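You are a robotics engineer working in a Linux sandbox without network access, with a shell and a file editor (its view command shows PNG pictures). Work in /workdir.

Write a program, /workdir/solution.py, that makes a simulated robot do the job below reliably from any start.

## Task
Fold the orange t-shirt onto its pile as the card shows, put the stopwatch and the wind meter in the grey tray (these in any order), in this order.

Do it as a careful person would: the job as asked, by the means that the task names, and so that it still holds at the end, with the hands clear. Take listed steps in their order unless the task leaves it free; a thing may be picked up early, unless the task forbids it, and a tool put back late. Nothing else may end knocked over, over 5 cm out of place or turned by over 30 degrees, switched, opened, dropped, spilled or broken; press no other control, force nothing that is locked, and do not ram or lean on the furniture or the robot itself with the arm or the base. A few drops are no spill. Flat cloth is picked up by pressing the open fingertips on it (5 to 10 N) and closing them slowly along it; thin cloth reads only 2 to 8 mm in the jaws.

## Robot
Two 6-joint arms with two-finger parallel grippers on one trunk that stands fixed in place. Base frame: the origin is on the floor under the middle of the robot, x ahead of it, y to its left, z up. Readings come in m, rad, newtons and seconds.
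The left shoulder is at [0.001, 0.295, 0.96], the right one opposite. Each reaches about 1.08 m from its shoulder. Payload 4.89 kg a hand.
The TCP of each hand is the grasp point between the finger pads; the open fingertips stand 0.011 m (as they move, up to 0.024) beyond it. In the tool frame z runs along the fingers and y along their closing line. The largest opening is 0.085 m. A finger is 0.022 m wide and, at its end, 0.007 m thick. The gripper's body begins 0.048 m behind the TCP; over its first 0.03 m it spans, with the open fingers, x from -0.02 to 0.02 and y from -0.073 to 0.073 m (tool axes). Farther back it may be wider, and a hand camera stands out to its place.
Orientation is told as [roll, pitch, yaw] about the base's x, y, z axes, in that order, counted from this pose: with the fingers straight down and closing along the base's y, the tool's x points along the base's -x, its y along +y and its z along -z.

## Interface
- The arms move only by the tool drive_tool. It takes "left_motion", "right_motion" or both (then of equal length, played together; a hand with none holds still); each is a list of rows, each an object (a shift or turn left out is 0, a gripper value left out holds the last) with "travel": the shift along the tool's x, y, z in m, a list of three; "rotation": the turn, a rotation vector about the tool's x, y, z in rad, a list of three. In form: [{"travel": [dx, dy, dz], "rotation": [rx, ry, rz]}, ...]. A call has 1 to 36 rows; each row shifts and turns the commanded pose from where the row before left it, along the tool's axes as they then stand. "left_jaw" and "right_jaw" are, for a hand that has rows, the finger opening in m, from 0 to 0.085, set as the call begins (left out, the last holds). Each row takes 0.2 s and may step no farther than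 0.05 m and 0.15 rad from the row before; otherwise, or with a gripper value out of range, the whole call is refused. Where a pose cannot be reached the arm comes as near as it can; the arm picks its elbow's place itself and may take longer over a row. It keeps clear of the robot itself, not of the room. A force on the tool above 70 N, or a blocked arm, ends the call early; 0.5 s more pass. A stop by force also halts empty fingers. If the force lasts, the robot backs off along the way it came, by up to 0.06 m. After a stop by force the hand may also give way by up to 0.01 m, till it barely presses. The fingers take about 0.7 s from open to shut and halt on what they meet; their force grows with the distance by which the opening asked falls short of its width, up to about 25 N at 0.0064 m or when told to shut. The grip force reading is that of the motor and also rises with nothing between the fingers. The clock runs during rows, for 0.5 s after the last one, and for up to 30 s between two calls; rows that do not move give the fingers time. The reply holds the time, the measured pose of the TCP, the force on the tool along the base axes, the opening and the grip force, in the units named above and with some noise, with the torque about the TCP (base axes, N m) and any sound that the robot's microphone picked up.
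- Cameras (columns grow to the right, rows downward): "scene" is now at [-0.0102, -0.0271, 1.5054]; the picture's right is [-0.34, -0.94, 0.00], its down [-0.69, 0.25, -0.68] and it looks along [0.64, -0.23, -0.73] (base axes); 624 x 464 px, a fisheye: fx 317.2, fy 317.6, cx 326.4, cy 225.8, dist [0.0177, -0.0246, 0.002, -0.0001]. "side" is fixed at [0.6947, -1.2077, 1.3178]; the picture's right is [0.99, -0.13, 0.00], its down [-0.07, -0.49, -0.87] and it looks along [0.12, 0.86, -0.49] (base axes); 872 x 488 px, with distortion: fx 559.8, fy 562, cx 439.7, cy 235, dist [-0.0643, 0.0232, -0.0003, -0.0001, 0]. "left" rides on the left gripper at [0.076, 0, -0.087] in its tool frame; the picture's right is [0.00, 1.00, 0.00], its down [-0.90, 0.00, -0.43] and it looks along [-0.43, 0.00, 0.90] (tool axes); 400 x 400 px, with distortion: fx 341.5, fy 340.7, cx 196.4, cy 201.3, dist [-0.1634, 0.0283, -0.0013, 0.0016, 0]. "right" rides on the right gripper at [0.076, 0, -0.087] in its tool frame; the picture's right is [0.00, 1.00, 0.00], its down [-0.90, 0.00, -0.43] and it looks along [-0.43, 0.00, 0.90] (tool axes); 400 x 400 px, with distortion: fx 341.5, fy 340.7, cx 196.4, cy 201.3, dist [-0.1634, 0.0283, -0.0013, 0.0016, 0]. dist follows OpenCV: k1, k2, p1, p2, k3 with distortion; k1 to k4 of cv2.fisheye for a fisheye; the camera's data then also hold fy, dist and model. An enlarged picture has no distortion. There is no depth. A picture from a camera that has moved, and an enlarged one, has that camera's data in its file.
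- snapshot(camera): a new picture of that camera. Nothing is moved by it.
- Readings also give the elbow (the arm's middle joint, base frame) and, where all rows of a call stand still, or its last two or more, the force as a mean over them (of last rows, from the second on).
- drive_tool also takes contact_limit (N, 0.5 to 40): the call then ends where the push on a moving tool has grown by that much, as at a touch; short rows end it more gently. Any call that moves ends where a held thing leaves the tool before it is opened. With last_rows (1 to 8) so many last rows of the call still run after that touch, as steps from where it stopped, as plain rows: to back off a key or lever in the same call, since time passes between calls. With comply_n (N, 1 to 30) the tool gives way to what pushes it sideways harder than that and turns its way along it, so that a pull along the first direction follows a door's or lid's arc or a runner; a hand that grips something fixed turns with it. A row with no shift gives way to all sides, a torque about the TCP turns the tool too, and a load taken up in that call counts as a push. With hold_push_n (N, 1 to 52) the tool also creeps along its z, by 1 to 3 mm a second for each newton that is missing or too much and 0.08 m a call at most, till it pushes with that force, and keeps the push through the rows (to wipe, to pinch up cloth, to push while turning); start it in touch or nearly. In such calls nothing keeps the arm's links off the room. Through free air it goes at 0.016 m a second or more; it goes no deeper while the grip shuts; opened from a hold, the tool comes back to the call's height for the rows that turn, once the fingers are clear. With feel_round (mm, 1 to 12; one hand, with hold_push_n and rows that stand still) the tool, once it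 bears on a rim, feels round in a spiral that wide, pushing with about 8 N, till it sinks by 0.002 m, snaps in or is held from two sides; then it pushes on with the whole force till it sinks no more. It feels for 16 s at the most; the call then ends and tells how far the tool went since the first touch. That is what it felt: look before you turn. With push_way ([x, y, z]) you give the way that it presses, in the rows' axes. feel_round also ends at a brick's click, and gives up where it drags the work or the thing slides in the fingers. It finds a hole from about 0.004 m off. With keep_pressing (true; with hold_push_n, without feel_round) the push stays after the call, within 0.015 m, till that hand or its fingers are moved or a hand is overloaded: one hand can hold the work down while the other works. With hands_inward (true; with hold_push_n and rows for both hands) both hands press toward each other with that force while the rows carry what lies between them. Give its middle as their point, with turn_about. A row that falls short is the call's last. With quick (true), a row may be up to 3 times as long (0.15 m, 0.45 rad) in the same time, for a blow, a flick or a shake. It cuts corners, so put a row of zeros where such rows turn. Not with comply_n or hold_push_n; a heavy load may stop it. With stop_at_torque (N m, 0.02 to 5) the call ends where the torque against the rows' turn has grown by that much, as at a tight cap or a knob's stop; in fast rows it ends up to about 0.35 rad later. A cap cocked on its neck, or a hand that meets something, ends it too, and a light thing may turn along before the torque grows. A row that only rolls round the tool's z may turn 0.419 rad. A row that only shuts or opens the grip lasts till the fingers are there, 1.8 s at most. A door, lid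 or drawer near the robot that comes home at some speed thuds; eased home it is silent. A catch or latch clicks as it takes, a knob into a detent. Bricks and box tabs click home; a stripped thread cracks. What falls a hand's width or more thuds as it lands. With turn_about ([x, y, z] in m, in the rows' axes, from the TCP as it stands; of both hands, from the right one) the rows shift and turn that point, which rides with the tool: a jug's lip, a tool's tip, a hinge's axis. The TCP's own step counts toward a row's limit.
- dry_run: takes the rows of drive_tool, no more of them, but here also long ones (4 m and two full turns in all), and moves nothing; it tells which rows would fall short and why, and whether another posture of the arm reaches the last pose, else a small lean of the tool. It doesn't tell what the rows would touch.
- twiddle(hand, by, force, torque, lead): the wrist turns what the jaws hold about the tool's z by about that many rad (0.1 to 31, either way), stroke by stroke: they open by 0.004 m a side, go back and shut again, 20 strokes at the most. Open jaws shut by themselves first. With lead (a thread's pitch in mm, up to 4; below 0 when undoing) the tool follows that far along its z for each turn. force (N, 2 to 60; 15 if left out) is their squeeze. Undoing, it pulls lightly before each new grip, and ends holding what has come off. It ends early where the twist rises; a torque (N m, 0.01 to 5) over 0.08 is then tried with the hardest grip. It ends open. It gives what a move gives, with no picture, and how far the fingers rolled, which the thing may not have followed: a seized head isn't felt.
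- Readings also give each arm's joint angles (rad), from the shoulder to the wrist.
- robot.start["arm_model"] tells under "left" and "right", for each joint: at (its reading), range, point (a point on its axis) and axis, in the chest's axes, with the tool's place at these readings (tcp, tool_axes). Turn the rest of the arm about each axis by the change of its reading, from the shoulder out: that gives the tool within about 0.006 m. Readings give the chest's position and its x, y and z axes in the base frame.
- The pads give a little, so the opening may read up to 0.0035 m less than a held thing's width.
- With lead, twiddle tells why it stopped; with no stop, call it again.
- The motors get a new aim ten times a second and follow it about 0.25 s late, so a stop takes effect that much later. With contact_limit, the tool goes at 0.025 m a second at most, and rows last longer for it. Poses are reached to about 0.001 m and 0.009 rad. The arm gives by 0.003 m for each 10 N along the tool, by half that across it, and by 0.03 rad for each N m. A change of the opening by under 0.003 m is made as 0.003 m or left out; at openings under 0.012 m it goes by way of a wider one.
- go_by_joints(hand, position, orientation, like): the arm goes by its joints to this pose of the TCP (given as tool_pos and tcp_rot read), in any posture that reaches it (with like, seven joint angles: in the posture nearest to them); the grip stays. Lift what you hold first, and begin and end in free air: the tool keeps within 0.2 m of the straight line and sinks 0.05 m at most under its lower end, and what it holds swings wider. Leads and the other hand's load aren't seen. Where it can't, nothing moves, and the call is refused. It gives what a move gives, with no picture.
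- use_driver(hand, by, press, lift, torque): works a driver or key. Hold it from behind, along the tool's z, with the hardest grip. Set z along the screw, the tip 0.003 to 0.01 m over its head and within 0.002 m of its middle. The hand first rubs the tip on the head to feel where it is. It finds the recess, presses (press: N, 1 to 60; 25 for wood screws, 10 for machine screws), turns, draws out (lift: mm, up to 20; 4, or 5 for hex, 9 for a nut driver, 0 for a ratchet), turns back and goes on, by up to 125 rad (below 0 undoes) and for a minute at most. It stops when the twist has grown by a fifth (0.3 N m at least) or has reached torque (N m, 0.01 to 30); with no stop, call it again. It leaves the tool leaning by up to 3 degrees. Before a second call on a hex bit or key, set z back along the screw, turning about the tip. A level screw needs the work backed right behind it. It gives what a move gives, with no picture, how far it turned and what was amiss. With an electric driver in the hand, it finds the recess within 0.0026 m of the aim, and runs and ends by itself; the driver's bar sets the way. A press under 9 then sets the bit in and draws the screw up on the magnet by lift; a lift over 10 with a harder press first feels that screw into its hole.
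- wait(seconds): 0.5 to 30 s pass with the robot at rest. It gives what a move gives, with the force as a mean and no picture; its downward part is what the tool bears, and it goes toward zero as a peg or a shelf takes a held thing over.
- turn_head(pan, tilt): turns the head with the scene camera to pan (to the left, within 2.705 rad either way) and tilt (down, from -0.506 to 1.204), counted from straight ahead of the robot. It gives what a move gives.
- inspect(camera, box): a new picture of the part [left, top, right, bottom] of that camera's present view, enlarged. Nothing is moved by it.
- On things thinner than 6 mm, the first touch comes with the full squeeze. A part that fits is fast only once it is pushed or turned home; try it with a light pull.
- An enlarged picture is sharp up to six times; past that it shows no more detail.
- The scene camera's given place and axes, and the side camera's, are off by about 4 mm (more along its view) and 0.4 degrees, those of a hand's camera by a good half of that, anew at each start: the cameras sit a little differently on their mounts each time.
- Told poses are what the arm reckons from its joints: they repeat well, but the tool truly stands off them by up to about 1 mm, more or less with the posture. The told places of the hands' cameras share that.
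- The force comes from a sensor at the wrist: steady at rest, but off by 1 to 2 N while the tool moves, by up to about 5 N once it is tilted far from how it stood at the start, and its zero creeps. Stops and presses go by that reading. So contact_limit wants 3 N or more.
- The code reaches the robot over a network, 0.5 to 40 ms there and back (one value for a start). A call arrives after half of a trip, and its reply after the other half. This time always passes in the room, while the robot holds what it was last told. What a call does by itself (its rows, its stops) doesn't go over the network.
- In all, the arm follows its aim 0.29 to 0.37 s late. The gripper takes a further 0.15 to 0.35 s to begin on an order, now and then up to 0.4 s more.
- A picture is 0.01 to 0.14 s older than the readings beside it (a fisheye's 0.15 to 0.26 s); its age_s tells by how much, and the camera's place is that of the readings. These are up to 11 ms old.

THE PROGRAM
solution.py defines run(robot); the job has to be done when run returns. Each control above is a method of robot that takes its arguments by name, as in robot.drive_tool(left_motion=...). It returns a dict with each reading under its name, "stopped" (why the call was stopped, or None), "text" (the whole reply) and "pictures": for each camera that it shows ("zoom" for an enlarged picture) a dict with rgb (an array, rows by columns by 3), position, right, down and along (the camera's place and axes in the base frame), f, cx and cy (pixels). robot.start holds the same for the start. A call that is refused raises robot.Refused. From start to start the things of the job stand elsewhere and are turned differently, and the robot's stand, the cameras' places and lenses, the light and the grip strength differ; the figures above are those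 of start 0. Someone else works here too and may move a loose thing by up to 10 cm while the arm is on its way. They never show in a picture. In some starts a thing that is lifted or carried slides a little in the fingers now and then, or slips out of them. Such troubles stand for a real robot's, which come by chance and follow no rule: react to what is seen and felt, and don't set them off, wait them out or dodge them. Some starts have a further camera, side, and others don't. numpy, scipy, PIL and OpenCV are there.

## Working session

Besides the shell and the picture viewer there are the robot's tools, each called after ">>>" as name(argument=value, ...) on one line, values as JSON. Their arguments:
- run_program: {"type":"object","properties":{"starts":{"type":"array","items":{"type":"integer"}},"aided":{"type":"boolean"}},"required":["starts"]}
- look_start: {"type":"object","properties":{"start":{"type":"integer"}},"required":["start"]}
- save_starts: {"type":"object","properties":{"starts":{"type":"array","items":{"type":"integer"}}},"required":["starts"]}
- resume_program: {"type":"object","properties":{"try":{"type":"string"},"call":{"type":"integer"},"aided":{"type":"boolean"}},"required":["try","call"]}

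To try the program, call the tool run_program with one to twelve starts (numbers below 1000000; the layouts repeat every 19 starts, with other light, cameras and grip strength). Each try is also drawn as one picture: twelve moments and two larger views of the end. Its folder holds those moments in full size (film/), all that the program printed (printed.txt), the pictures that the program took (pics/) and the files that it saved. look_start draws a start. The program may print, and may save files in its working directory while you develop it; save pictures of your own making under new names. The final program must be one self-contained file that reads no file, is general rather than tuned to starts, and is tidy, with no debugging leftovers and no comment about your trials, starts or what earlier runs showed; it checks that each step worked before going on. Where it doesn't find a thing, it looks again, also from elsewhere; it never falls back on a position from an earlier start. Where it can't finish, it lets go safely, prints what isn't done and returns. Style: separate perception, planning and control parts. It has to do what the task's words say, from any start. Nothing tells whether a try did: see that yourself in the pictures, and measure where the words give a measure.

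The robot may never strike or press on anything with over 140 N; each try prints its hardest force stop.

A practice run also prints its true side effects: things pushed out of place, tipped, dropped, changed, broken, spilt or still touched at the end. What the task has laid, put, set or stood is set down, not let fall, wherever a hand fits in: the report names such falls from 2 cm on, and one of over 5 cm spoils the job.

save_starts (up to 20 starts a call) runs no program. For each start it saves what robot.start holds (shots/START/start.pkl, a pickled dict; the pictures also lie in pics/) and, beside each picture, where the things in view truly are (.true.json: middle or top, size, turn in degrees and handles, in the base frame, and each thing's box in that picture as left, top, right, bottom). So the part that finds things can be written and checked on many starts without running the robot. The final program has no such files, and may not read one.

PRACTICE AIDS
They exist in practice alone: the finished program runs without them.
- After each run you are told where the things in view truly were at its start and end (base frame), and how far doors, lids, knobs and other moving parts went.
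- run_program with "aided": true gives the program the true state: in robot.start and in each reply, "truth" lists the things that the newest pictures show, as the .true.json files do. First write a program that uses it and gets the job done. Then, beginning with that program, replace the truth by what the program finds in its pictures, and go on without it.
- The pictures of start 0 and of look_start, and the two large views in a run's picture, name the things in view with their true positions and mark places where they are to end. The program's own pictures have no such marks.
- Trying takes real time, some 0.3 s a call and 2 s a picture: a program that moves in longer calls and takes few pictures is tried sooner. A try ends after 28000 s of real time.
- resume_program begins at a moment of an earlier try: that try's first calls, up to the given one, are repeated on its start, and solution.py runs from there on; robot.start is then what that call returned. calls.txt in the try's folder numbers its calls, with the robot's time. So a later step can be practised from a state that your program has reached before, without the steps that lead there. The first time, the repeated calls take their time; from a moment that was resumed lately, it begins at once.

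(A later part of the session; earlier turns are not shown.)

```bash
cd /workdir && cat src/d_ctrl.py src/z_dev.py; (SLIP=0.0 python3 mock4.py 13 > /tmp/mock13.txt 2>&1 &)
```

```text
# --------------------------------------------------------------------------
# Control
# --------------------------------------------------------------------------

STILL_ROW = {"travel": [0, 0, 0], "rotation": [0, 0, 0]}
MOST_ROWS = 36
SHUT = 0.0
USUAL_TABLE = 0.75               # the table's height until it has been touched


class Hands:
    """Moves the two arms and keeps their latest readings."""

    def __init__(self, robot):
        self.robot = robot
        self.readings = robot.start
        chest = np.array(robot.start["chest position"])
        self.arms = {h: Arm(robot.start["arm_model"][h], chest) for h in HANDS}
        self.rests = {h: rest_pose(self.arms[h]) for h in HANDS}
        self.jaws = dict.fromkeys(HANDS, WIDE_OPEN)
        self.table = USUAL_TABLE

    def pose(self, hand):
        axes = Rotation.from_euler("xyz", self.readings[hand + "_tcp_rot"]).as_matrix() @ TOOL_DOWN
        return np.array(self.readings[hand + "_tool_pos"], float), axes

    def opening(self, hand):
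        return self.readings[hand + "_opening"]

    def tip(self, hand):
        p, axes = self.pose(hand)
        return p + tip_length(self.opening(hand)) * axes[:, 2]

    def holds(self, hand):
        return self.jaws[hand] == SHUT and self.opening(hand) > 0.0015

    def drive(self, rows, jaws, **options):
        """One call of drive_tool; gives the reason why it was stopped, if it was."""
        self.jaws.update(jaws)
        options.update({h + "_motion": rows[h] for h in rows})
        options.update({h + "_jaw": float(jaws[h]) for h in jaws})
        self.readings = self.robot.drive_tool(**options)
        return self.readings.get("stopped")

    def set_jaws(self, jaws, rows=1, **options):
        self.drive({h: [STILL_ROW] * rows for h in jaws}, jaws, **options)

    def follow(self, keys, step=0.04, turn=0.13, jaws=(), rest=0, **options):
        """Pass through the poses `keys` of each hand; tells whether no touch and no lost grip stopped the way."""
        last = {h: self.pose(h) for h in keys}
        poses = {h: way + way[-1:] * rest for h, way in subdivide(last, keys, step, turn).items()}
        while all(poses.values()):
            rows = {h: [{"travel": (axes.T @ (q - p)).tolist(),
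                         "rotation": Rotation.from_matrix(axes.T @ next_axes).as_rotvec().tolist()}
                        for (p, axes), (q, next_axes) in zip([last[h]] + way, way[:MOST_ROWS])] for h, way in poses.items()}
            stopped = self.drive(rows, dict(jaws), **options)
            if stopped:
                alarm = re.search(r"row (\d+).*left the tool", stopped)
                if not alarm or any(self.jaws[h] == SHUT and not self.holds(h) for h in keys):
                    return False
                last = {h: self.pose(h) for h in keys}
                poses = subdivide(last, {h: way[int(alarm[1]):] for h, way in poses.items()}, step, turn)
            else:
                last = {h: way[:MOST_ROWS][-1] for h, way in poses.items()}
                poses = {h: way[MOST_ROWS:] for h, way in poses.items()}
        return True

    def feel(self, hand, pose):
        """Go toward `pose` till something is touched; tells whether it was. A jolt can pass for a touch, so it is done twice."""
        for attempt in range(4):
            before = self.pose(hand)[0]
            if self.follow({hand: [pose]}, 0.005, contact_limit=7 if attempt else 5):
                return False
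            if attempt and np.linalg.norm(self.pose(hand)[0] - before) < 0.002:
                break
        return True

    def rise(self, hands, height):
        self.follow({h: [shifted(self.pose(h), height * UP)] for h in hands})

    def travel(self, goals, jaws=(), holding=()):
        """Bring hands to `goals`, well above the table; an idle hand goes to rest."""
        now = {h: self.pose(h) for h in HANDS}
        goals = {h: goals.get(h, self.rests[h]) for h in HANDS if h not in holding}
        ways = (free_ways(self.arms, now, goals, self.rests, self.table + 0.13)
                or free_ways(self.arms, now, goals, self.rests, self.table + 0.06))
        if ways is None:
            raise Trouble("the arms are in each other's way")
        arrived = self.follow(ways, 0.049, 0.145, {**dict.fromkeys(ways, WIDE_OPEN), **dict(jaws)}, rest=1)
        if not arrived or any(np.linalg.norm(self.pose(h)[0] - goals[h][0]) > 0.03 for h in goals):
            raise Trouble("an arm did not get where it was sent")

    def rest(self):
        self.travel({})

    def touch_table(self, hand, spot):
        """Measure the table's height with the open fingertips."""
        pose = standing(spot, grip_frame(unit(flat(spot - self.arms[hand].base))), WIDE_OPEN)
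        self.travel({hand: shifted(pose, 0.05 * UP)})
        if not self.feel(hand, shifted(pose, -0.05 * UP)):
            raise Trouble("the table is not where it seemed to be")
        self.table = self.tip(hand)[2]
        self.rise([hand], 0.04)

    def pinch(self, aims, opening, thickness, holding=()):
        """Press the open fingertips on cloth of this thickness at each (point, axes) and close them along it."""
        poses = {h: standing(point + thickness * UP, axes, opening) for h, (point, axes) in aims.items()}
        self.travel({h: shifted(poses[h], 0.015 * UP) for h in poses}, dict.fromkeys(poses, opening), holding)
        self.follow({h: [poses[h]] for h in poses})
        self.set_jaws(dict.fromkeys(poses, SHUT), 2, hold_push_n=6)
        for force in (8, 10, None):
            missed = [h for h in poses if not -0.0013 < self.opening(h) - thickness < 0.007]
            if not missed:
                return
            self.set_jaws(dict.fromkeys(missed, opening))
            if force:
                self.follow({h: [poses[h]] for h in missed})
                self.set_jaws(dict.fromkeys(missed, opening), 4, hold_push_n=force)
                self.set_jaws(dict.fromkeys(missed, SHUT), 2, hold_push_n=force)
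        raise Trouble("the cloth does not come up between the fingers")

    def pinch_both(self, plan, opening, thickness):
        """The two pinches that begin a plan: at once, or the first hand leaning aside for the second."""
        first, second = plan.first, other(plan.first)
        aims = {h: (plan.tips[h][0], plan.axes[h][int(h == second)]) for h in HANDS}
        if gap(*(self.arms[h].solve(*tip_pose(*aims[h])) for h in HANDS)) > ARM_GAP - 0.004:
            self.pinch(aims, opening, thickness)
            return
        self.pinch({first: aims[first]}, opening, thickness)
        self.follow({first: [standing(plan.tips[first][1] + (thickness + 0.005) * UP, plan.axes[first][1], SHUT)]})
        self.pinch({second: aims[second]}, opening, thickness, [first])

    def lay_cloth(self, plan, stages, release):
        """Take the pinched cloth through a plan, in stages of (last key, step, rows of rest), and slip out of it."""
        begin = 2
        for end, step, rest in stages:
            if not self.follow(plan.poses(begin, end), step, rest=rest) or not all(map(self.holds, HANDS)):
                raise Trouble("the shirt slipped from a hand or caught on something")
            begin = end
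        self.set_jaws(dict.fromkeys(HANDS, release))
        self.follow(plan.poses(begin), 0.025)

    def slide(self, hand, plan):
        """Press on a thing with the open fingertips and take it along the plan's way."""
        opening, force = 0.08, 15
        poses = [standing(*key, opening) for key in zip(plan.tips[hand], plan.axes[hand])]
        self.travel({hand: shifted(poses[0], 0.02 * UP)}, {hand: opening})
        self.follow({hand: poses[:1]}, 0.01)
        self.set_jaws({hand: opening}, 5, hold_push_n=force)
        sunk = (self.pose(hand)[0] - poses[0][0]) * UP
        if abs(sunk[2]) < 0.015:
            self.follow({hand: [shifted(pose, sunk) for pose in poses[1:]]}, 0.02, 0.09, hold_push_n=force)
        self.follow({hand: [shifted(self.pose(hand), 0.06 * UP)]}, jaws={hand: WIDE_OPEN})

    def push(self, hand, plan):
        """Come down behind a thing, push it along the plan's way and draw back."""
        poses = plan.poses(0, None, WIDE_OPEN)[hand]
        self.travel({hand: shifted(poses[0], 0.07 * UP)})
        if not self.feel(hand, poses[1]) and self.follow({hand: poses[2:-2]}, 0.02, 0.07, contact_limit=15):
            self.follow({hand: poses[-2:]})
        else:
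            self.rise([hand], 0.09)

    def take(self, hand, pose, width, opening):
        """Come down along the fingers to `pose`, or as far as can be, and grip; tells whether this width is held."""
        self.follow({hand: [shifted(pose, -0.03 * pose[1][:, 2])]}, jaws={hand: opening})
        if self.feel(hand, pose):
            self.rise([hand], 0.005)
        self.set_jaws({hand: SHUT}, 2)
        if self.holds(hand) and abs(self.opening(hand) - width) < 0.008:
            return True
        self.release(hand, opening)
        return False

    def lower(self, hand, pose):
        """Bring what is held over `pose` and lower it till it touches; tells whether it did so at about that height."""
        self.follow({hand: [shifted(pose, (self.pose(hand)[0] - pose[0]) * UP)]}, rest=1)
        return self.feel(hand, shifted(pose, -0.012 * UP)) and self.holds(hand) and self.pose(hand)[0][2] < pose[0][2] + 0.011

    def release(self, hand, opening):
        """Open the fingers and draw them out along themselves."""
        self.set_jaws({hand: opening})
        p, axes = self.pose(hand)
        self.follow({hand: [(p - 0.06 * axes[:, 2], axes)]}, 0.03)

    def let_go(self):
        """Lower whatever is held onto the table, open the fingers and lift them clear."""
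        held = list(filter(self.holds, HANDS))
        if held:
            height = min(self.tip(h)[2] for h in held) - self.table - 0.004
            self.follow({h: [shifted(self.pose(h), -height * UP)] for h in held}, 0.02, contact_limit=5)
            self.set_jaws({h: min(self.opening(h) + 0.02, WIDE_OPEN) for h in held})
            self.rise(held, 0.08)


class Eyes:
    """Aims the cameras, keeps a map of the table and searches it."""

    LOOKS = {SHIRT: (0.6, 0.4, 0.002), PILE: (0.4, 0.22, 0.0015), TRAY: (0.35, 0.15, 0.001),
             STOPWATCH: (0.3, 0.15, 0.001), WIND_METER: (0.3, 0.15, 0.001)}      # height, half the side, cell

    def __init__(self, hands):
        self.hands, self.arms = hands, hands.arms
        self.map = None

    def snapshot(self, camera):
        picture = dict(self.hands.robot.snapshot(camera=camera)["pictures"][camera])
        picture["arms"] = np.vstack([self.arms[h].spheres(*self.hands.pose(h), self.hands.opening(h)) for h in HANDS])
        return picture

    def survey(self):
        """Draw a new map of the table from the head's camera, with the hands out of its way."""
        self.hands.rest()
        self.map = TopView([0.55, 0, self.hands.table + 0.005], 1.35, 0.005, [])
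        for pan in (-0.8, 0, 0.8):
            self.hands.robot.turn_head(pan=pan, tilt=0.8)
            self.map.add(self.snapshot("scene"))

    def picture_of(self, point, height, hand=None, along=None):
        """A picture from a hand's camera, taken from straight above `point` if it can be."""
        views = {h: view_pose(arm, arm.solve(*self.hands.pose(h)), point, height, along) for h, arm in self.arms.items()}
        hand = hand or min(HANDS, key=lambda h: views[h][0] + 0.1 * strain(self.arms[h], [point], 0.7))
        self.hands.travel({hand: views[hand][1]})
        picture = self.snapshot(hand)
        self.map.add(picture)
        return picture

    def view_of(self, name, point, picture, raised=0.0):
        """What a picture shows round `point`, at the height of the named thing's top."""
        return TopView([*point[:2], self.hands.table + SIZES[name][2] + raised], *self.LOOKS[name][1:], [picture])

    def look(self, name, point, hand=None, along=None, raised=0.0):
        top = np.array([*point[:2], self.hands.table + SIZES[name][2]])
        return self.view_of(name, point, self.picture_of(top, self.LOOKS[name][0], hand, along), raised)

    def reach(self):
        """How far each cell of the map lies from the nearer shoulder."""
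        return np.min([distance(self.map.points, arm.base) for arm in self.arms.values()], 0)

    def explore(self, near):
        """Look with a hand at the nearest patch by the table that the map does not show; tells whether there was one."""
        view = self.map
        table = view.space(view.bare()) > 0.04
        hidden = (view.space(~view.seen) > 0.03) & (view.space(~table) < 0.14) & (np.abs(self.reach() - 0.68) < 0.3)
        spots = view.points[hidden]
        if len(spots):
            self.picture_of(spots[distance(spots, near).argmin()], 0.55)
        return len(spots) > 0

    def likely_places(self, name, guess):
        """Where to look for a thing: at `guess`, then wherever a map hints at it."""
        if guess:
            yield guess.origin
            self.survey()
        ruled_out = self.reach() > 1.2
        for _ in range(8):
            place = glimpse(name, self.map.without(ruled_out))
            if place is not None:
                yield place
                ruled_out |= distance(self.map.points, place) < half_span(name)
            elif not self.explore(guess.origin if guess else self.map.centre):
                return

    def locate(self, name, guess, hand=None, raised=0.0):
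        """The frame of the thing named, on the table's top, from a close look that has it near its middle."""
        for place in self.likely_places(name, guess):
            for _ in range(3):
                view = self.look(name, place, hand, guess.ahead if guess and name == SHIRT else None, raised)
                frame = find(name, view)
                if frame and distance(frame.origin, place) < 0.05:
                    return Frame([*frame.origin[:2], self.hands.table], frame.angle)
                last, place = place, frame.origin if frame else glimpse(name, view)
                if place is None or distance(place, last) < 0.01:
                    break
        raise Trouble(f"the {name} is not to be found")


import builtins, time, sys, traceback, pickle
_log=open('log.txt','w'); _t0=time.time(); _n=[0]; _J=[]; _T={}; _U=[]; _P=[]
def log(*a): builtins.print(*a,file=_log,flush=True)
def print(*a): builtins.print(*a); log('PRINT',*a)
def fu(F):
    if F is None: return None
    if not _U: return [*F.origin[:2].round(3).tolist(),round(np.degrees(F.angle))]
    return [*_U[0].local(F.origin).round(3).tolist(),round(np.degrees(wrap(F.angle-_U[0].angle)))]
def _truth(r):
    N={'folded orange t-shirt':PILE,'open day tray':TRAY,'stopwatch':STOPWATCH,'wind meter':WIND_METER}; _T.clear()
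    for t in r.get('truth') or []:
        if 'centre' not in t: continue
        if t['name'] in N:
            n=N[t['name']]
            if n==PILE and t['centre'][2]<0.76: n='low'
            _T[n]=Frame(t['centre'],np.radians(t['yaw']+90))
        elif t['name']=='orange t-shirt': _T['cloth']=t
def _wrap():
    g=globals(); d=Hands.drive
    def drive(s,rows,jaws,**o):
        r=d(s,rows,jaws,**o); l=s.readings; f=sys._getframe(1); names=[]
        while f and len(names)<3:
            if f.f_code.co_name not in('follow','drive','w'): names.append(f.f_code.co_name)
            f=f.f_back
        log('<'.join(names[:2]),'t=%.1f r=%.0f'%(l['time_s'],time.time()-_t0),*['|%s %s F%s op %.4f g %.0f'%(h[0],np.round(l[h+'_tool_pos'],3).tolist(),l[h+'_force'],l[h+'_opening'],l[h+'_grasp_force']) for h in rows],[(k,str(v)[:130]) for k,v in l.items() if 'short' in k or 'sound' in k or (k=='stopped' and v)] or '')
        return r
    Hands.drive=drive
    def after(obj,name,fn):
        o=obj[name] if isinstance(obj,dict) else getattr(obj,name)
        def w(*a,**k):
            t=time.process_time(); r=o(*a,**k)
            try: fn(r,a,time.process_time()-t)
            except Exception: log(traceback.format_exc())
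            return r
        if isinstance(obj,dict): obj[name]=w
        else: setattr(obj,name,w)
    def save(v,tag,mark=None):
        _n[0]+=1; im=(v.rgb*220).clip(0,255).astype('u1')[...,::-1].copy()
        if mark is not None:
            F,L,W=mark; i,j=v.cells(np.array([F.at(a*L/2,b*W/2) for a,b in((-1,-1),(-1,1),(1,1),(1,0),(1.3,0),(1,0),(1,-1))])); cv2.polylines(im,[np.stack([j,i],-1).astype('i4')],True,(255,0,0),1)
        cv2.imwrite('m_%02d_%s.png'%(_n[0],tag.replace(' ','')),im)
    def found(r,a,t):
        n,v=a
        if n==SHIRT and r and not _U: _U.append(r.moved(-0.854))
        e=''
        if r and n in _T:
            T=_T[n]; q=r.facing(T.angle,{TRAY:np.pi/2,WIND_METER:np.pi}.get(n,2*np.pi)); e='err %s %.0f'%((1000*(q.origin-T.origin)[:2]).round(),np.degrees(wrap(q.angle-T.angle)))
            if n==PILE: e+=' top %s low %s'%(fu(T),fu(_T.get('low')))
        log('FOUND',n,fu(r),e,'m_%02d'%(_n[0]+1)); save(v,n,r and (r,*SIZES[n][:2]))
        if n==PILE: cloth()
    def cloth():
        if 'cloth' in _T and PILE in _T and _T['cloth']['top_z']>0.79:
            t=_T['cloth']; P=_T[PILE]; log('TRUE  top %.3f'%(t['top_z']-0.781),(1000*P.local(t['centre'])).round(),[[*(1000*P.local(c)).round().astype(int).tolist(),round(1000*(c[2]-0.781))] for c in t['own_corners']+[t['neck']]])
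    def measured(r,a,t): log('FOLD ',fu(r[0]),'L %.3f W %.3f out %.3f'%r[1:],'m_%02d'%(_n[0]+1)); save(a[0],'fold',r[:3]); cloth()
    after(g,'find',found); after(g,'measure_fold',measured)
    after(g,'glimpse',lambda r,a,t:log('GLIMPSE',a[0],r if r is None else fu(Frame(r,0))[:2],'cpu %.1f'%t))
    def inhand(r,a,t): log('INHAND %.4f'%r,'true %.4f'%a[2].local(_T[a[1]].origin)[0] if a[1] in _T else '','m_%02d'%(_n[0]+1)); save(a[0],'hand',(a[2],*SIZES[a[1]][:2]))
    after(g,'place_in_hand',inhand)
    def gone(r,a,t):
        v,T=a; ins=0.07-np.abs(T.local(v.points)).max(-1); b=(np.abs(ins-0.009)<0.003)&v.seen
        log('GONE',r,'cells',b.sum(),np.percentile(v.rgb[b].max(-1),[10,40,60,90]).round(2) if b.any() else '','true %.3f'%distance(T.origin,_T[TRAY].origin) if TRAY in _T else '','m_%02d'%(_n[0]+1)); save(v,'gone',(T,.14,.14))
    after(g,'tray_has_gone',gone)
    for n in('plan_slide','plan_carry','plan_halving','plan_sides_in'):
        after(g,n,lambda p,a,t,n=n:log('plan',n,'cost %.2f slack %.3f'%(p.cost,p.slack),p.flips,p.first,'cpu %.1f'%t))
    after(g,'choose_layout',lambda L,a,t:log('LAYOUT',fu(L.strip),L.side,L.hem_hand,fu(L.pile),L.edges,'cpu %.0f'%t))
    def spot(r,a,t):
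        log('SPOT ',fu(r)); v=copy.copy(a[0]); v.rgb=v.rgb*np.where(a[1][...,None],[0.7,1,0.7],np.where(a[2][...,None],[0.7,0.7,1],1)); save(v,'map',r and (r,2*a[4],2*a[4]))
    after(g,'free_spot',spot)
    after(g,'plan_push',lambda p,a,t:log('PUSH  wall %.1f off %.3f to'%a[2:4],fu(a[4][-1]),'slack %.3f'%p.slack))
    after(Hands,'touch_table',lambda r,a,t:log('TABLE %.4f'%a[0].table))
    after(Eyes,'snapshot',lambda r,a,t:_P.append(r))
_wrap()
class _R:
    def __init__(s,r): s.r=r
    def __getattr__(s,n): return getattr(s.r,n)
    def snapshot(s,camera):
        r=s.r.snapshot(camera=camera); _truth(r); return r
_run=run
def run(robot):
    try: _run(_R(robot))
    except Exception: log(traceback.format_exc()); builtins.print('CRASH')
    pickle.dump(_P,open('pics.pkl','wb')); log('END')
```

```bash
cd /workdir && sleep 150; cat /tmp/mock13.txt | tail -20; grep -vE "^[a-z_]+<" /tmp/m/13/log.txt | tail -60
```

```text
WORLD 13 {'pile': ([0.965, 0.408, 1], [0.964, 0.408, -1]), 'tray': ([0.689, 0.312, 2], [0.689, 0.311, 10]), 'stopwatch': ([0.818, -0.234, -20], [0.685, 0.349, -84]), 'wind meter': ([0.879, -0.339, 85], [0.687, 0.282, 6])} t 447 cpu 77
FOUND tray [0.689, 0.312, 2]  m_05
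SPOT  [0.758, 0.554, 2]
TABLE 0.7400
plan plan_sides_in cost 1.07 slack -0.000 {'right': 1, 'left': 1} right cpu 4.3
plan plan_halving cost 0.62 slack -0.000 {'left': 1, 'right': -1} left cpu 4.9
LAYOUT [0.777, -0.208, 60] -1 right [0.712, 0.224, 91] ('left', 'right') cpu 11
SPOT  [0.676, 0.784, 2]
FOUND tray [0.689, 0.312, 6]  m_08
plan plan_carry cost 0.00 slack 0.046 {'left': 1} left cpu 0.1
FOUND tray [0.676, 0.784, -6]  m_09
SPOT  [0.768, 0.939, 85]
FOUND wind meter [0.879, -0.339, 85]  m_11
plan plan_carry cost 0.05 slack -0.000 {'left': 1} left cpu 0.1
FOUND wind meter [0.879, -0.339, 85]  m_12
FOUND wind meter [0.768, 0.939, 85]  m_13
SPOT  [0.665, 0.936, -20]
FOUND stopwatch [0.818, -0.234, -20]  m_15
plan plan_carry cost 0.00 slack 0.071 {'left': 1} left cpu 0.1
FOUND stopwatch [0.818, -0.234, -20]  m_16
FOUND stopwatch [0.665, 0.936, -19]  m_17
FOUND t-shirt [0.85, -0.0, 0]  m_18
plan plan_sides_in cost 1.04 slack -0.000 {'right': 1, 'left': 1} right cpu 3.6
FOLD  [0.777, -0.207, 60] L 0.489 W 0.196 out 0.002 m_19
FOUND pile [0.965, 0.408, 1]  m_20
plan plan_slide cost 0.00 slack 0.044 {'left': 1} left cpu 0.0
FOUND pile [0.699, 0.215, 95]  m_21
plan plan_halving cost 0.36 slack -0.000 {'left': 1, 'right': -1} left cpu 5.8
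FOLD  [0.699, 0.215, 95] L 0.243 W 0.214 out 0.001 m_22
PUSH  wall 0.0 off 0.065 to [0.747, 0.422, 59] slack 0.009
FOUND pile [0.754, 0.434, 55]  m_23
PUSH  wall -1.6 off 0.055 to [0.917, 0.193, 13] slack 0.014
FOUND pile [0.921, 0.197, 10]  m_24
PUSH  wall 1.6 off 0.018 to [0.902, 0.404, 1] slack 0.066
FOUND pile [0.901, 0.406, 2]  m_25
PUSH  wall 0.0 off 0.007 to [0.965, 0.408, 1] slack 0.050
FOUND pile [0.964, 0.408, -1]  m_26
FOUND tray [0.676, 0.784, -6]  m_27
plan plan_carry cost 0.00 slack 0.047 {'left': 1} left cpu 0.1
FOUND tray [0.689, 0.312, 6]  m_28
FOUND tray [0.689, 0.312, 6]  m_29
FOUND wind meter [0.768, 0.939, 85]  m_30
plan plan_carry cost 0.00 slack 0.071 {'left': 1} left cpu 0.0
FOUND wind meter [0.768, 0.939, 85]  m_31
GONE True cells 1501 [0.52 0.74 0.8  0.8 ]  m_32
FOUND tray [0.689, 0.312, 6]  m_33
FOUND wind meter [0.768, 0.939, 85]  m_34
plan plan_carry cost 0.00 slack 0.071 {'left': 1} left cpu 0.0
FOUND wind meter [0.768, 0.939, 85]  m_35
INHAND -0.0053  m_36
FOUND tray [0.689, 0.312, 6]  m_37
FOUND wind meter [0.687, 0.282, 6]  m_38
FOUND stopwatch [0.665, 0.936, -19]  m_39
plan plan_carry cost 0.00 slack 0.048 {'left': 1} left cpu 0.0
FOUND stopwatch [0.665, 0.936, -20]  m_40
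INHAND -0.0096  m_41
FOUND tray [0.689, 0.312, 6]  m_42
FOUND wind meter [0.687, 0.282, 6]  m_43
FOUND stopwatch [0.685, 0.349, -84]  m_44
END
PRINT WORLD 13 {'pile': ([0.965, 0.408, 1], [0.964, 0.408, -1]), 'tray': ([0.689, 0.312, 2], [0.689, 0.311, 10]), 'stopwatch': ([0.818, -0.234, -20], [0.685, 0.349, -84]), 'wind meter': ([0.879, -0.339, 85], [0.687, 0.282, 6])} t 447 cpu 77
```

>>> run_program(starts=[8,11,13,4,6,17,0,2,1,3,5,7], aided=true)

```text
start 8: the program ran to its end; ended at 606 s after 205 calls; force stops 0; side effects: none; picture: runs/023_start8/film.png
truly, at the start (base frame, m): orange t-shirt middle [0.706, 0.523, 0.742], its own corners (two of the hem, then the upper outer ends) [[0.394, 0.468, 0.742], [0.652, 0.21, 0.743], [0.99, 0.418, 0.743], [0.602, 0.806, 0.743]], the middle of its top edge [0.865, 0.681, 0.742], 100% lying open; stopwatch middle [0.801, 0.263, 0.749], turned -46.0 degrees; grey tray top [0.351, 0.669, 0.744], turned -49.0 degrees; wind meter middle [0.847, 0.154, 0.749], turned 101.0 degrees; spare servo pack middle [0.445, -0.361, 0.74], turned 39.0 degrees; open day tray middle [0.351, 0.669, 0.752], turned -49.0 degrees; spare receiver pack middle [0.537, -0.269, 0.74], turned 50.0 degrees; folded orange t-shirt middle [0.49, 0.882, 0.771], turned -44.0 degrees
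truly, at the end (base frame, m): orange t-shirt middle [0.477, 0.896, 0.796], its own corners (two of the hem, then the upper outer ends) [[0.51, 0.986, 0.786], [0.556, 0.914, 0.788], [0.502, 0.967, 0.805], [0.5, 0.937, 0.787]], the middle of its top edge [0.573, 0.974, 0.771], 28% lying open; stopwatch middle [0.339, 0.684, 0.753], turned -135.0 degrees; grey tray top [0.355, 0.666, 0.744], turned -49.0 degrees; wind meter middle [0.376, 0.645, 0.753], turned 131.0 degrees
truly, parts that move: blue tool box lid turns from 0 (shut) to 100 (open) degrees: -0 at the start, -0 to -0 on the way, -0 at the end

start 11: the program ran to its end; ended at 91 s after 26 calls; force stops 0; side effects: none; picture: runs/023_start11/film.png
truly, at the start (base frame, m): orange t-shirt middle [0.706, 0.523, 0.742], its own corners (two of the hem, then the upper outer ends) [[0.394, 0.468, 0.742], [0.652, 0.21, 0.743], [0.99, 0.418, 0.743], [0.602, 0.806, 0.743]], the middle of its top edge [0.865, 0.681, 0.742], 100% lying open; stopwatch middle [0.982, 0.229, 0.749], turned 21.0 degrees; grey tray top [0.347, 0.62, 0.744], turned -45.0 degrees; wind meter middle [0.889, 0.19, 0.749], turned -137.0 degrees; open day tray middle [0.347, 0.62, 0.752], turned -45.0 degrees; spare servo pack middle [0.445, -0.361, 0.74], turned 39.0 degrees; spare receiver pack middle [0.537, -0.269, 0.74], turned 50.0 degrees; folded orange t-shirt middle [0.49, 0.882, 0.771], turned -44.0 degrees; folded orange t-shirt middle [0.493, 0.891, 0.75], turned -46.0 degrees
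truly, at the end (base frame, m): orange t-shirt middle [0.706, 0.523, 0.742], its own corners (two of the hem, then the upper outer ends) [[0.394, 0.468, 0.742], [0.652, 0.21, 0.743], [0.99, 0.418, 0.743], [0.602, 0.806, 0.743]], the middle of its top edge [0.865, 0.681, 0.742], 100% lying open; stopwatch middle [0.982, 0.229, 0.749], turned 21.0 degrees; grey tray top [0.347, 0.62, 0.744], turned -45.0 degrees; wind meter middle [0.889, 0.19, 0.749], turned -137.0 degrees
truly, parts that move: blue tool box lid turns from 0 (shut) to 100 (open) degrees: -0 at the start, -0 to -0 on the way, -0 at the end; blue tool box latch turns from 0 (shut) to 80 (open) degrees: -0 at the start, -0 to -0 on the way, -0 at the end
Stopped because an arm did not get where it was sent
Not done: folding the t-shirt onto its pile; putting the wind meter in the tray; putting the stopwatch in the tray

start 13: the program ran to its end; ended at 95 s after 25 calls; force stops 0; side effects: none; picture: runs/023_start13/film.png
truly, at the start (base frame, m): orange t-shirt middle [0.742, 0.487, 0.742], its own corners (two of the hem, then the upper outer ends) [[0.429, 0.433, 0.742], [0.687, 0.175, 0.743], [1.026, 0.383, 0.743], [0.637, 0.771, 0.743]], the middle of its top edge [0.9, 0.646, 0.742], 100% lying open; stopwatch middle [0.875, 0.29, 0.749], turned -65.0 degrees; grey tray top [0.398, 0.585, 0.744], turned -43.0 degrees; wind meter middle [0.992, 0.259, 0.749], turned 40.0 degrees; open day tray middle [0.398, 0.585, 0.752], turned -43.0 degrees; spare receiver pack middle [0.573, -0.304, 0.74], turned 50.0 degrees
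truly, at the end (base frame, m): orange t-shirt middle [0.742, 0.487, 0.742], its own corners (two of the hem, then the upper outer ends) [[0.429, 0.433, 0.742], [0.687, 0.175, 0.743], [1.026, 0.383, 0.743], [0.637, 0.771, 0.743]], the middle of its top edge [0.9, 0.646, 0.742], 100% lying open; stopwatch middle [0.875, 0.29, 0.749], turned -65.0 degrees; grey tray top [0.398, 0.585, 0.744], turned -43.0 degrees; wind meter middle [0.992, 0.259, 0.749], turned 40.0 degrees
truly, parts that move: blue tool box lid turns from 0 (shut) to 100 (open) degrees: -0 at the start, -0 to -0 on the way, -0 at the end
Stopped because there is no place where both hands can fold the shirt
Not done: folding the t-shirt onto its pile; putting the wind meter in the tray; putting the stopwatch in the tray

start 4: the program ran to its end; ended at 471 s after 173 calls; force stops 0; side effects: none; picture: runs/023_start4/film.png
truly, at the start (base frame, m): orange t-shirt middle [0.869, -0.28, 0.742], its own corners (two of the hem, then the upper outer ends) [[0.609, -0.097, 0.742], [0.61, -0.462, 0.743], [0.996, -0.554, 0.743], [0.996, -0.005, 0.743]], the middle of its top edge [1.093, -0.28, 0.742], 100% lying open; stopwatch middle [0.759, -0.508, 0.749], turned -118.0 degrees; grey tray top [0.698, 0.044, 0.744], turned -93.0 degrees; wind meter middle [0.833, -0.644, 0.749], turned 173.0 degrees; open day tray middle [0.698, 0.044, 0.752], turned -93.0 degrees
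truly, at the end (base frame, m): orange t-shirt middle [0.956, 0.132, 0.797], its own corners (two of the hem, then the upper outer ends) [[1.051, 0.172, 0.786], [1.035, 0.098, 0.798], [1.01, 0.19, 0.805], [1.011, 0.127, 0.788]], the middle of its top edge [1.084, 0.137, 0.774], 27% lying open; stopwatch middle [0.699, 0.016, 0.753], turned -178.0 degrees; grey tray top [0.699, 0.043, 0.744], turned -93.0 degrees; wind meter middle [0.699, 0.072, 0.753], turned 87.0 degrees; spare receiver pack middle [0.19, -0.72, 0.74], turned 5.0 degrees
truly, parts that move: blue tool box lid turns from 0 (shut) to 100 (open) degrees: -0 at the start, -0 to -0 on the way, -0 at the end; blue tool box latch turns from 0 (shut) to 80 (open) degrees: -0 at the start, -0 to -0 on the way, -0 at the end

start 6: the program ran to its end; ended at 144 s after 34 calls; force stops 0; side effects: none; picture: runs/023_start6/film.png
truly, at the start (base frame, m): orange t-shirt middle [0.869, -0.33, 0.742], its own corners (two of the hem, then the upper outer ends) [[0.609, -0.147, 0.742], [0.61, -0.512, 0.743], [0.996, -0.604, 0.743], [0.996, -0.055, 0.743]], the middle of its top edge [1.093, -0.33, 0.742], 100% lying open; stopwatch middle [0.822, -0.599, 0.749], turned -54.0 degrees; grey tray top [0.715, -0.002, 0.744], turned -88.0 degrees; wind meter middle [0.693, -0.597, 0.749], turned 92.0 degrees; open day tray middle [0.715, -0.002, 0.752], turned -88.0 degrees; folded orange t-shirt middle [0.97, 0.078, 0.771], turned -89.0 degrees; folded orange t-shirt middle [0.978, 0.082, 0.75], turned -91.0 degrees
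truly, at the end (base frame, m): orange t-shirt middle [0.869, -0.33, 0.742], its own corners (two of the hem, then the upper outer ends) [[0.609, -0.147, 0.742], [0.61, -0.512, 0.743], [0.996, -0.604, 0.743], [0.996, -0.055, 0.743]], the middle of its top edge [1.093, -0.33, 0.742], 100% lying open; stopwatch middle [0.822, -0.599, 0.749], turned -54.0 degrees; grey tray top [0.715, -0.002, 0.744], turned -88.0 degrees; wind meter middle [0.693, -0.597, 0.749], turned 92.0 degrees; spare receiver pack middle [0.19, -0.77, 0.74], turned 5.0 degrees; spare servo pack middle [0.06, -0.77, 0.74], turned -6.0 degrees
truly, parts that move: blue tool box lid turns from 0 (shut) to 100 (open) degrees: -0 at the start, -0 to -0 on the way, -0 at the end
Stopped because an arm did not get where it was sent
Not done: folding the t-shirt onto its pile; putting the wind meter in the tray; putting the stopwatch in the tray

start 17: the program ran to its end; ended at 412 s after 143 calls; force stops 0; side effects: none; picture: runs/023_start17/film.png
truly, at the start (base frame, m): orange t-shirt middle [0.869, -0.33, 0.742], its own corners (two of the hem, then the upper outer ends) [[0.609, -0.147, 0.742], [0.61, -0.512, 0.743], [0.996, -0.604, 0.743], [0.996, -0.055, 0.743]], the middle of its top edge [1.093, -0.33, 0.742], 100% lying open; stopwatch middle [0.831, -0.614, 0.749], turned -75.0 degrees; grey tray top [0.708, 0.016, 0.744], turned -85.0 degrees; wind meter middle [0.847, -0.721, 0.749], turned 128.0 degrees; open day tray middle [0.708, 0.016, 0.752], turned -85.0 degrees
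truly, at the end (base frame, m): orange t-shirt middle [0.956, 0.076, 0.797], its own corners (two of the hem, then the upper outer ends) [[1.044, 0.13, 0.786], [1.042, 0.051, 0.788], [1.001, 0.093, 0.789], [1.017, 0.02, 0.813]], the middle of its top edge [1.088, 0.075, 0.78], 28% lying open; stopwatch middle [0.709, -0.011, 0.753], turned 9.0 degrees; grey tray top [0.71, 0.016, 0.744], turned -85.0 degrees; wind meter middle [0.711, 0.041, 0.753], turned 95.0 degrees; spare receiver pack middle [0.19, -0.77, 0.74], turned 5.0 degrees; spare servo pack middle [0.06, -0.77, 0.74], turned -6.0 degrees
truly, parts that move: blue tool box lid turns from 0 (shut) to 100 (open) degrees: -0 at the start, -0 to -0 on the way, -0 at the end

start 0: the program ran to its end; ended at 476 s after 163 calls; force stops 0; side effects: none; picture: runs/023_start0/film.png
truly, at the start (base frame, m): orange t-shirt middle [0.869, -0.23, 0.742], its own corners (two of the hem, then the upper outer ends) [[0.609, -0.047, 0.742], [0.609, -0.412, 0.743], [0.996, -0.504, 0.743], [0.996, 0.045, 0.743]], the middle of its top edge [1.093, -0.23, 0.742], 100% lying open; stopwatch middle [0.806, -0.457, 0.749], turned -58.0 degrees; grey tray top [0.738, 0.119, 0.744], turned -106.0 degrees; wind meter middle [0.794, -0.681, 0.749], turned 108.0 degrees; open day tray middle [0.738, 0.119, 0.752], turned -106.0 degrees; folded orange t-shirt middle [0.97, 0.178, 0.771], turned -89.0 degrees
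truly, at the end (base frame, m): orange t-shirt middle [0.964, 0.178, 0.796], its own corners (two of the hem, then the upper outer ends) [[1.06, 0.225, 0.796], [1.046, 0.152, 0.787], [1.012, 0.238, 0.81], [1.009, 0.178, 0.787]], the middle of its top edge [1.085, 0.182, 0.772], 27% lying open; stopwatch middle [0.733, 0.08, 0.753], turned -20.0 degrees; grey tray top [0.739, 0.111, 0.744], turned -106.0 degrees; wind meter middle [0.747, 0.14, 0.753], turned 74.0 degrees; spare receiver pack middle [0.19, -0.67, 0.74], turned 5.0 degrees
truly, parts that move: blue tool box lid turns from 0 (shut) to 100 (open) degrees: -0 at the start, -0 to -0 on the way, -0 at the end

start 2: the program ran to its end; ended at 403 s after 135 calls; force stops 0; side effects: none; picture: runs/023_start2/film.png
truly, at the start (base frame, m): orange t-shirt middle [0.869, -0.23, 0.742], its own corners (two of the hem, then the upper outer ends) [[0.609, -0.047, 0.742], [0.609, -0.412, 0.743], [0.996, -0.504, 0.743], [0.996, 0.045, 0.743]], the middle of its top edge [1.093, -0.23, 0.742], 100% lying open; stopwatch middle [0.724, -0.572, 0.749], turned -121.0 degrees; grey tray top [0.717, 0.093, 0.744], turned -94.0 degrees; wind meter middle [0.878, -0.605, 0.749], turned 12.0 degrees; open day tray middle [0.717, 0.093, 0.752], turned -94.0 degrees; folded orange t-shirt middle [0.97, 0.178, 0.771], turned -89.0 degrees; folded orange t-shirt middle [0.978, 0.182, 0.75], turned -91.0 degrees
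truly, at the end (base frame, m): orange t-shirt middle [0.965, 0.176, 0.797], its own corners (two of the hem, then the upper outer ends) [[1.048, 0.233, 0.788], [1.04, 0.154, 0.792], [1.038, 0.226, 0.8], [1.006, 0.195, 0.788]], the middle of its top edge [1.087, 0.179, 0.765], 28% lying open; stopwatch middle [0.723, 0.072, 0.753], turned 177.0 degrees; grey tray top [0.72, 0.093, 0.744], turned -94.0 degrees; wind meter middle [0.726, 0.123, 0.753], turned 86.0 degrees; spare receiver pack middle [0.19, -0.67, 0.74], turned 5.0 degrees
truly, parts that move: blue tool box lid turns from 0 (shut) to 100 (open) degrees: -0 at the start, -0 to -0 on the way, -0 at the end

start 1: the program ran to its end; ended at 408 s after 135 calls; force stops 0; side effects: none; picture: runs/023_start1/film.png
truly, at the start (base frame, m): orange t-shirt middle [0.869, -0.23, 0.742], its own corners (two of the hem, then the upper outer ends) [[0.609, -0.047, 0.742], [0.609, -0.412, 0.743], [0.996, -0.504, 0.743], [0.996, 0.045, 0.743]], the middle of its top edge [1.093, -0.23, 0.742], 100% lying open; stopwatch middle [0.835, -0.533, 0.749], turned -12.0 degrees; grey tray top [0.694, 0.09, 0.744], turned -89.0 degrees; wind meter middle [0.733, -0.642, 0.749], turned -81.0 degrees; open day tray middle [0.694, 0.09, 0.752], turned -89.0 degrees
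truly, at the end (base frame, m): orange t-shirt middle [0.96, 0.187, 0.796], its own corners (two of the hem, then the upper outer ends) [[1.059, 0.25, 0.79], [1.029, 0.151, 0.799], [1.014, 0.24, 0.805], [1.003, 0.187, 0.799]], the middle of its top edge [1.083, 0.198, 0.772], 28% lying open; stopwatch middle [0.694, 0.061, 0.753], turned -1.0 degrees; grey tray top [0.696, 0.089, 0.744], turned -89.0 degrees; wind meter middle [0.7, 0.118, 0.753], turned -90.0 degrees; spare receiver pack middle [0.19, -0.67, 0.74], turned 5.0 degrees
truly, parts that move: blue tool box lid turns from 0 (shut) to 100 (open) degrees: -0 at the start, -0 to -0 on the way, -0 at the end

start 3: the program ran to its end; ended at 432 s after 153 calls; force stops 0; side effects: none; picture: runs/023_start3/film.png
truly, at the start (base frame, m): orange t-shirt middle [0.869, -0.23, 0.742], its own corners (two of the hem, then the upper outer ends) [[0.609, -0.047, 0.742], [0.609, -0.412, 0.743], [0.996, -0.504, 0.743], [0.996, 0.045, 0.743]], the middle of its top edge [1.093, -0.23, 0.742], 100% lying open; stopwatch middle [0.833, -0.492, 0.749], turned -64.0 degrees; grey tray top [0.709, 0.115, 0.744], turned -72.0 degrees; wind meter middle [0.894, -0.649, 0.749], turned 110.0 degrees; open day tray middle [0.709, 0.115, 0.752], turned -72.0 degrees
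truly, at the end (base frame, m): orange t-shirt middle [0.96, 0.183, 0.797], its own corners (two of the hem, then the upper outer ends) [[1.045, 0.222, 0.788], [1.046, 0.172, 0.789], [1.01, 0.238, 0.814], [1.008, 0.188, 0.802]], the middle of its top edge [1.081, 0.187, 0.773], 27% lying open; stopwatch middle [0.723, 0.08, 0.753], turned 21.0 degrees; grey tray top [0.714, 0.111, 0.744], turned -72.0 degrees; wind meter middle [0.705, 0.135, 0.753], turned 108.0 degrees; spare receiver pack middle [0.19, -0.67, 0.74], turned 5.0 degrees
truly, parts that move: blue tool box lid turns from 0 (shut) to 100 (open) degrees: -0 at the start, -0 to -0 on the way, -0 at the end

start 5: the program ran to its end; ended at 204 s after 66 calls; force stops 0; side effects: none; picture: runs/023_start5/film.png
truly, at the start (base frame, m): orange t-shirt middle [0.869, -0.23, 0.742], its own corners (two of the hem, then the upper outer ends) [[0.609, -0.047, 0.742], [0.609, -0.412, 0.743], [0.996, -0.504, 0.743], [0.996, 0.045, 0.743]], the middle of its top edge [1.093, -0.23, 0.742], 100% lying open; stopwatch middle [0.789, -0.478, 0.749], turned 99.0 degrees; grey tray top [0.712, 0.105, 0.744], turned -83.0 degrees; wind meter middle [0.916, -0.598, 0.749], turned 175.0 degrees; open day tray middle [0.712, 0.105, 0.752], turned -83.0 degrees
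truly, at the end (base frame, m): orange t-shirt middle [0.869, -0.23, 0.742], its own corners (two of the hem, then the upper outer ends) [[0.609, -0.047, 0.742], [0.609, -0.412, 0.743], [0.996, -0.504, 0.743], [0.996, 0.045, 0.743]], the middle of its top edge [1.093, -0.23, 0.742], 100% lying open; stopwatch middle [0.789, -0.478, 0.749], turned 99.0 degrees; grey tray top [0.711, 0.102, 0.744], turned -83.0 degrees; wind meter middle [0.916, -0.598, 0.749], turned 175.0 degrees; spare receiver pack middle [0.19, -0.67, 0.74], turned 5.0 degrees
truly, parts that move: blue tool box lid turns from 0 (shut) to 100 (open) degrees: -0 at the start, -0 to -0 on the way, -0 at the end
Stopped because an arm did not get where it was sent
Not done: folding the t-shirt onto its pile; putting the wind meter in the tray; putting the stopwatch in the tray

start 7: the program ran to its end; ended at 386 s after 134 calls; force stops 0; side effects: none; picture: runs/023_start7/film.png
truly, at the start (base frame, m): orange t-shirt middle [0.869, -0.28, 0.742], its own corners (two of the hem, then the upper outer ends) [[0.609, -0.097, 0.742], [0.61, -0.462, 0.743], [0.996, -0.554, 0.743], [0.996, -0.005, 0.743]], the middle of its top edge [1.093, -0.28, 0.742], 100% lying open; stopwatch middle [0.778, -0.527, 0.749], turned -76.0 degrees; grey tray top [0.729, 0.032, 0.744], turned -112.0 degrees; wind meter middle [0.825, -0.639, 0.749], turned -145.0 degrees; open day tray middle [0.729, 0.032, 0.752], turned -112.0 degrees
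truly, at the end (base frame, m): orange t-shirt middle [0.979, 0.138, 0.794], its own corners (two of the hem, then the upper outer ends) [[1.048, 0.187, 0.786], [1.056, 0.123, 0.788], [1.043, 0.186, 0.799], [1.04, 0.146, 0.784]], the middle of its top edge [1.091, 0.141, 0.754], 27% lying open; stopwatch middle [0.723, 0.01, 0.753], turned -21.0 degrees; grey tray top [0.731, 0.032, 0.744], turned -112.0 degrees; wind meter middle [0.746, 0.059, 0.753], turned -112.0 degrees; spare receiver pack middle [0.19, -0.72, 0.74], turned 5.0 degrees
truly, parts that move: blue tool box lid turns from 0 (shut) to 100 (open) degrees: -0 at the start, -0 to -0 on the way, -0 at the end
```

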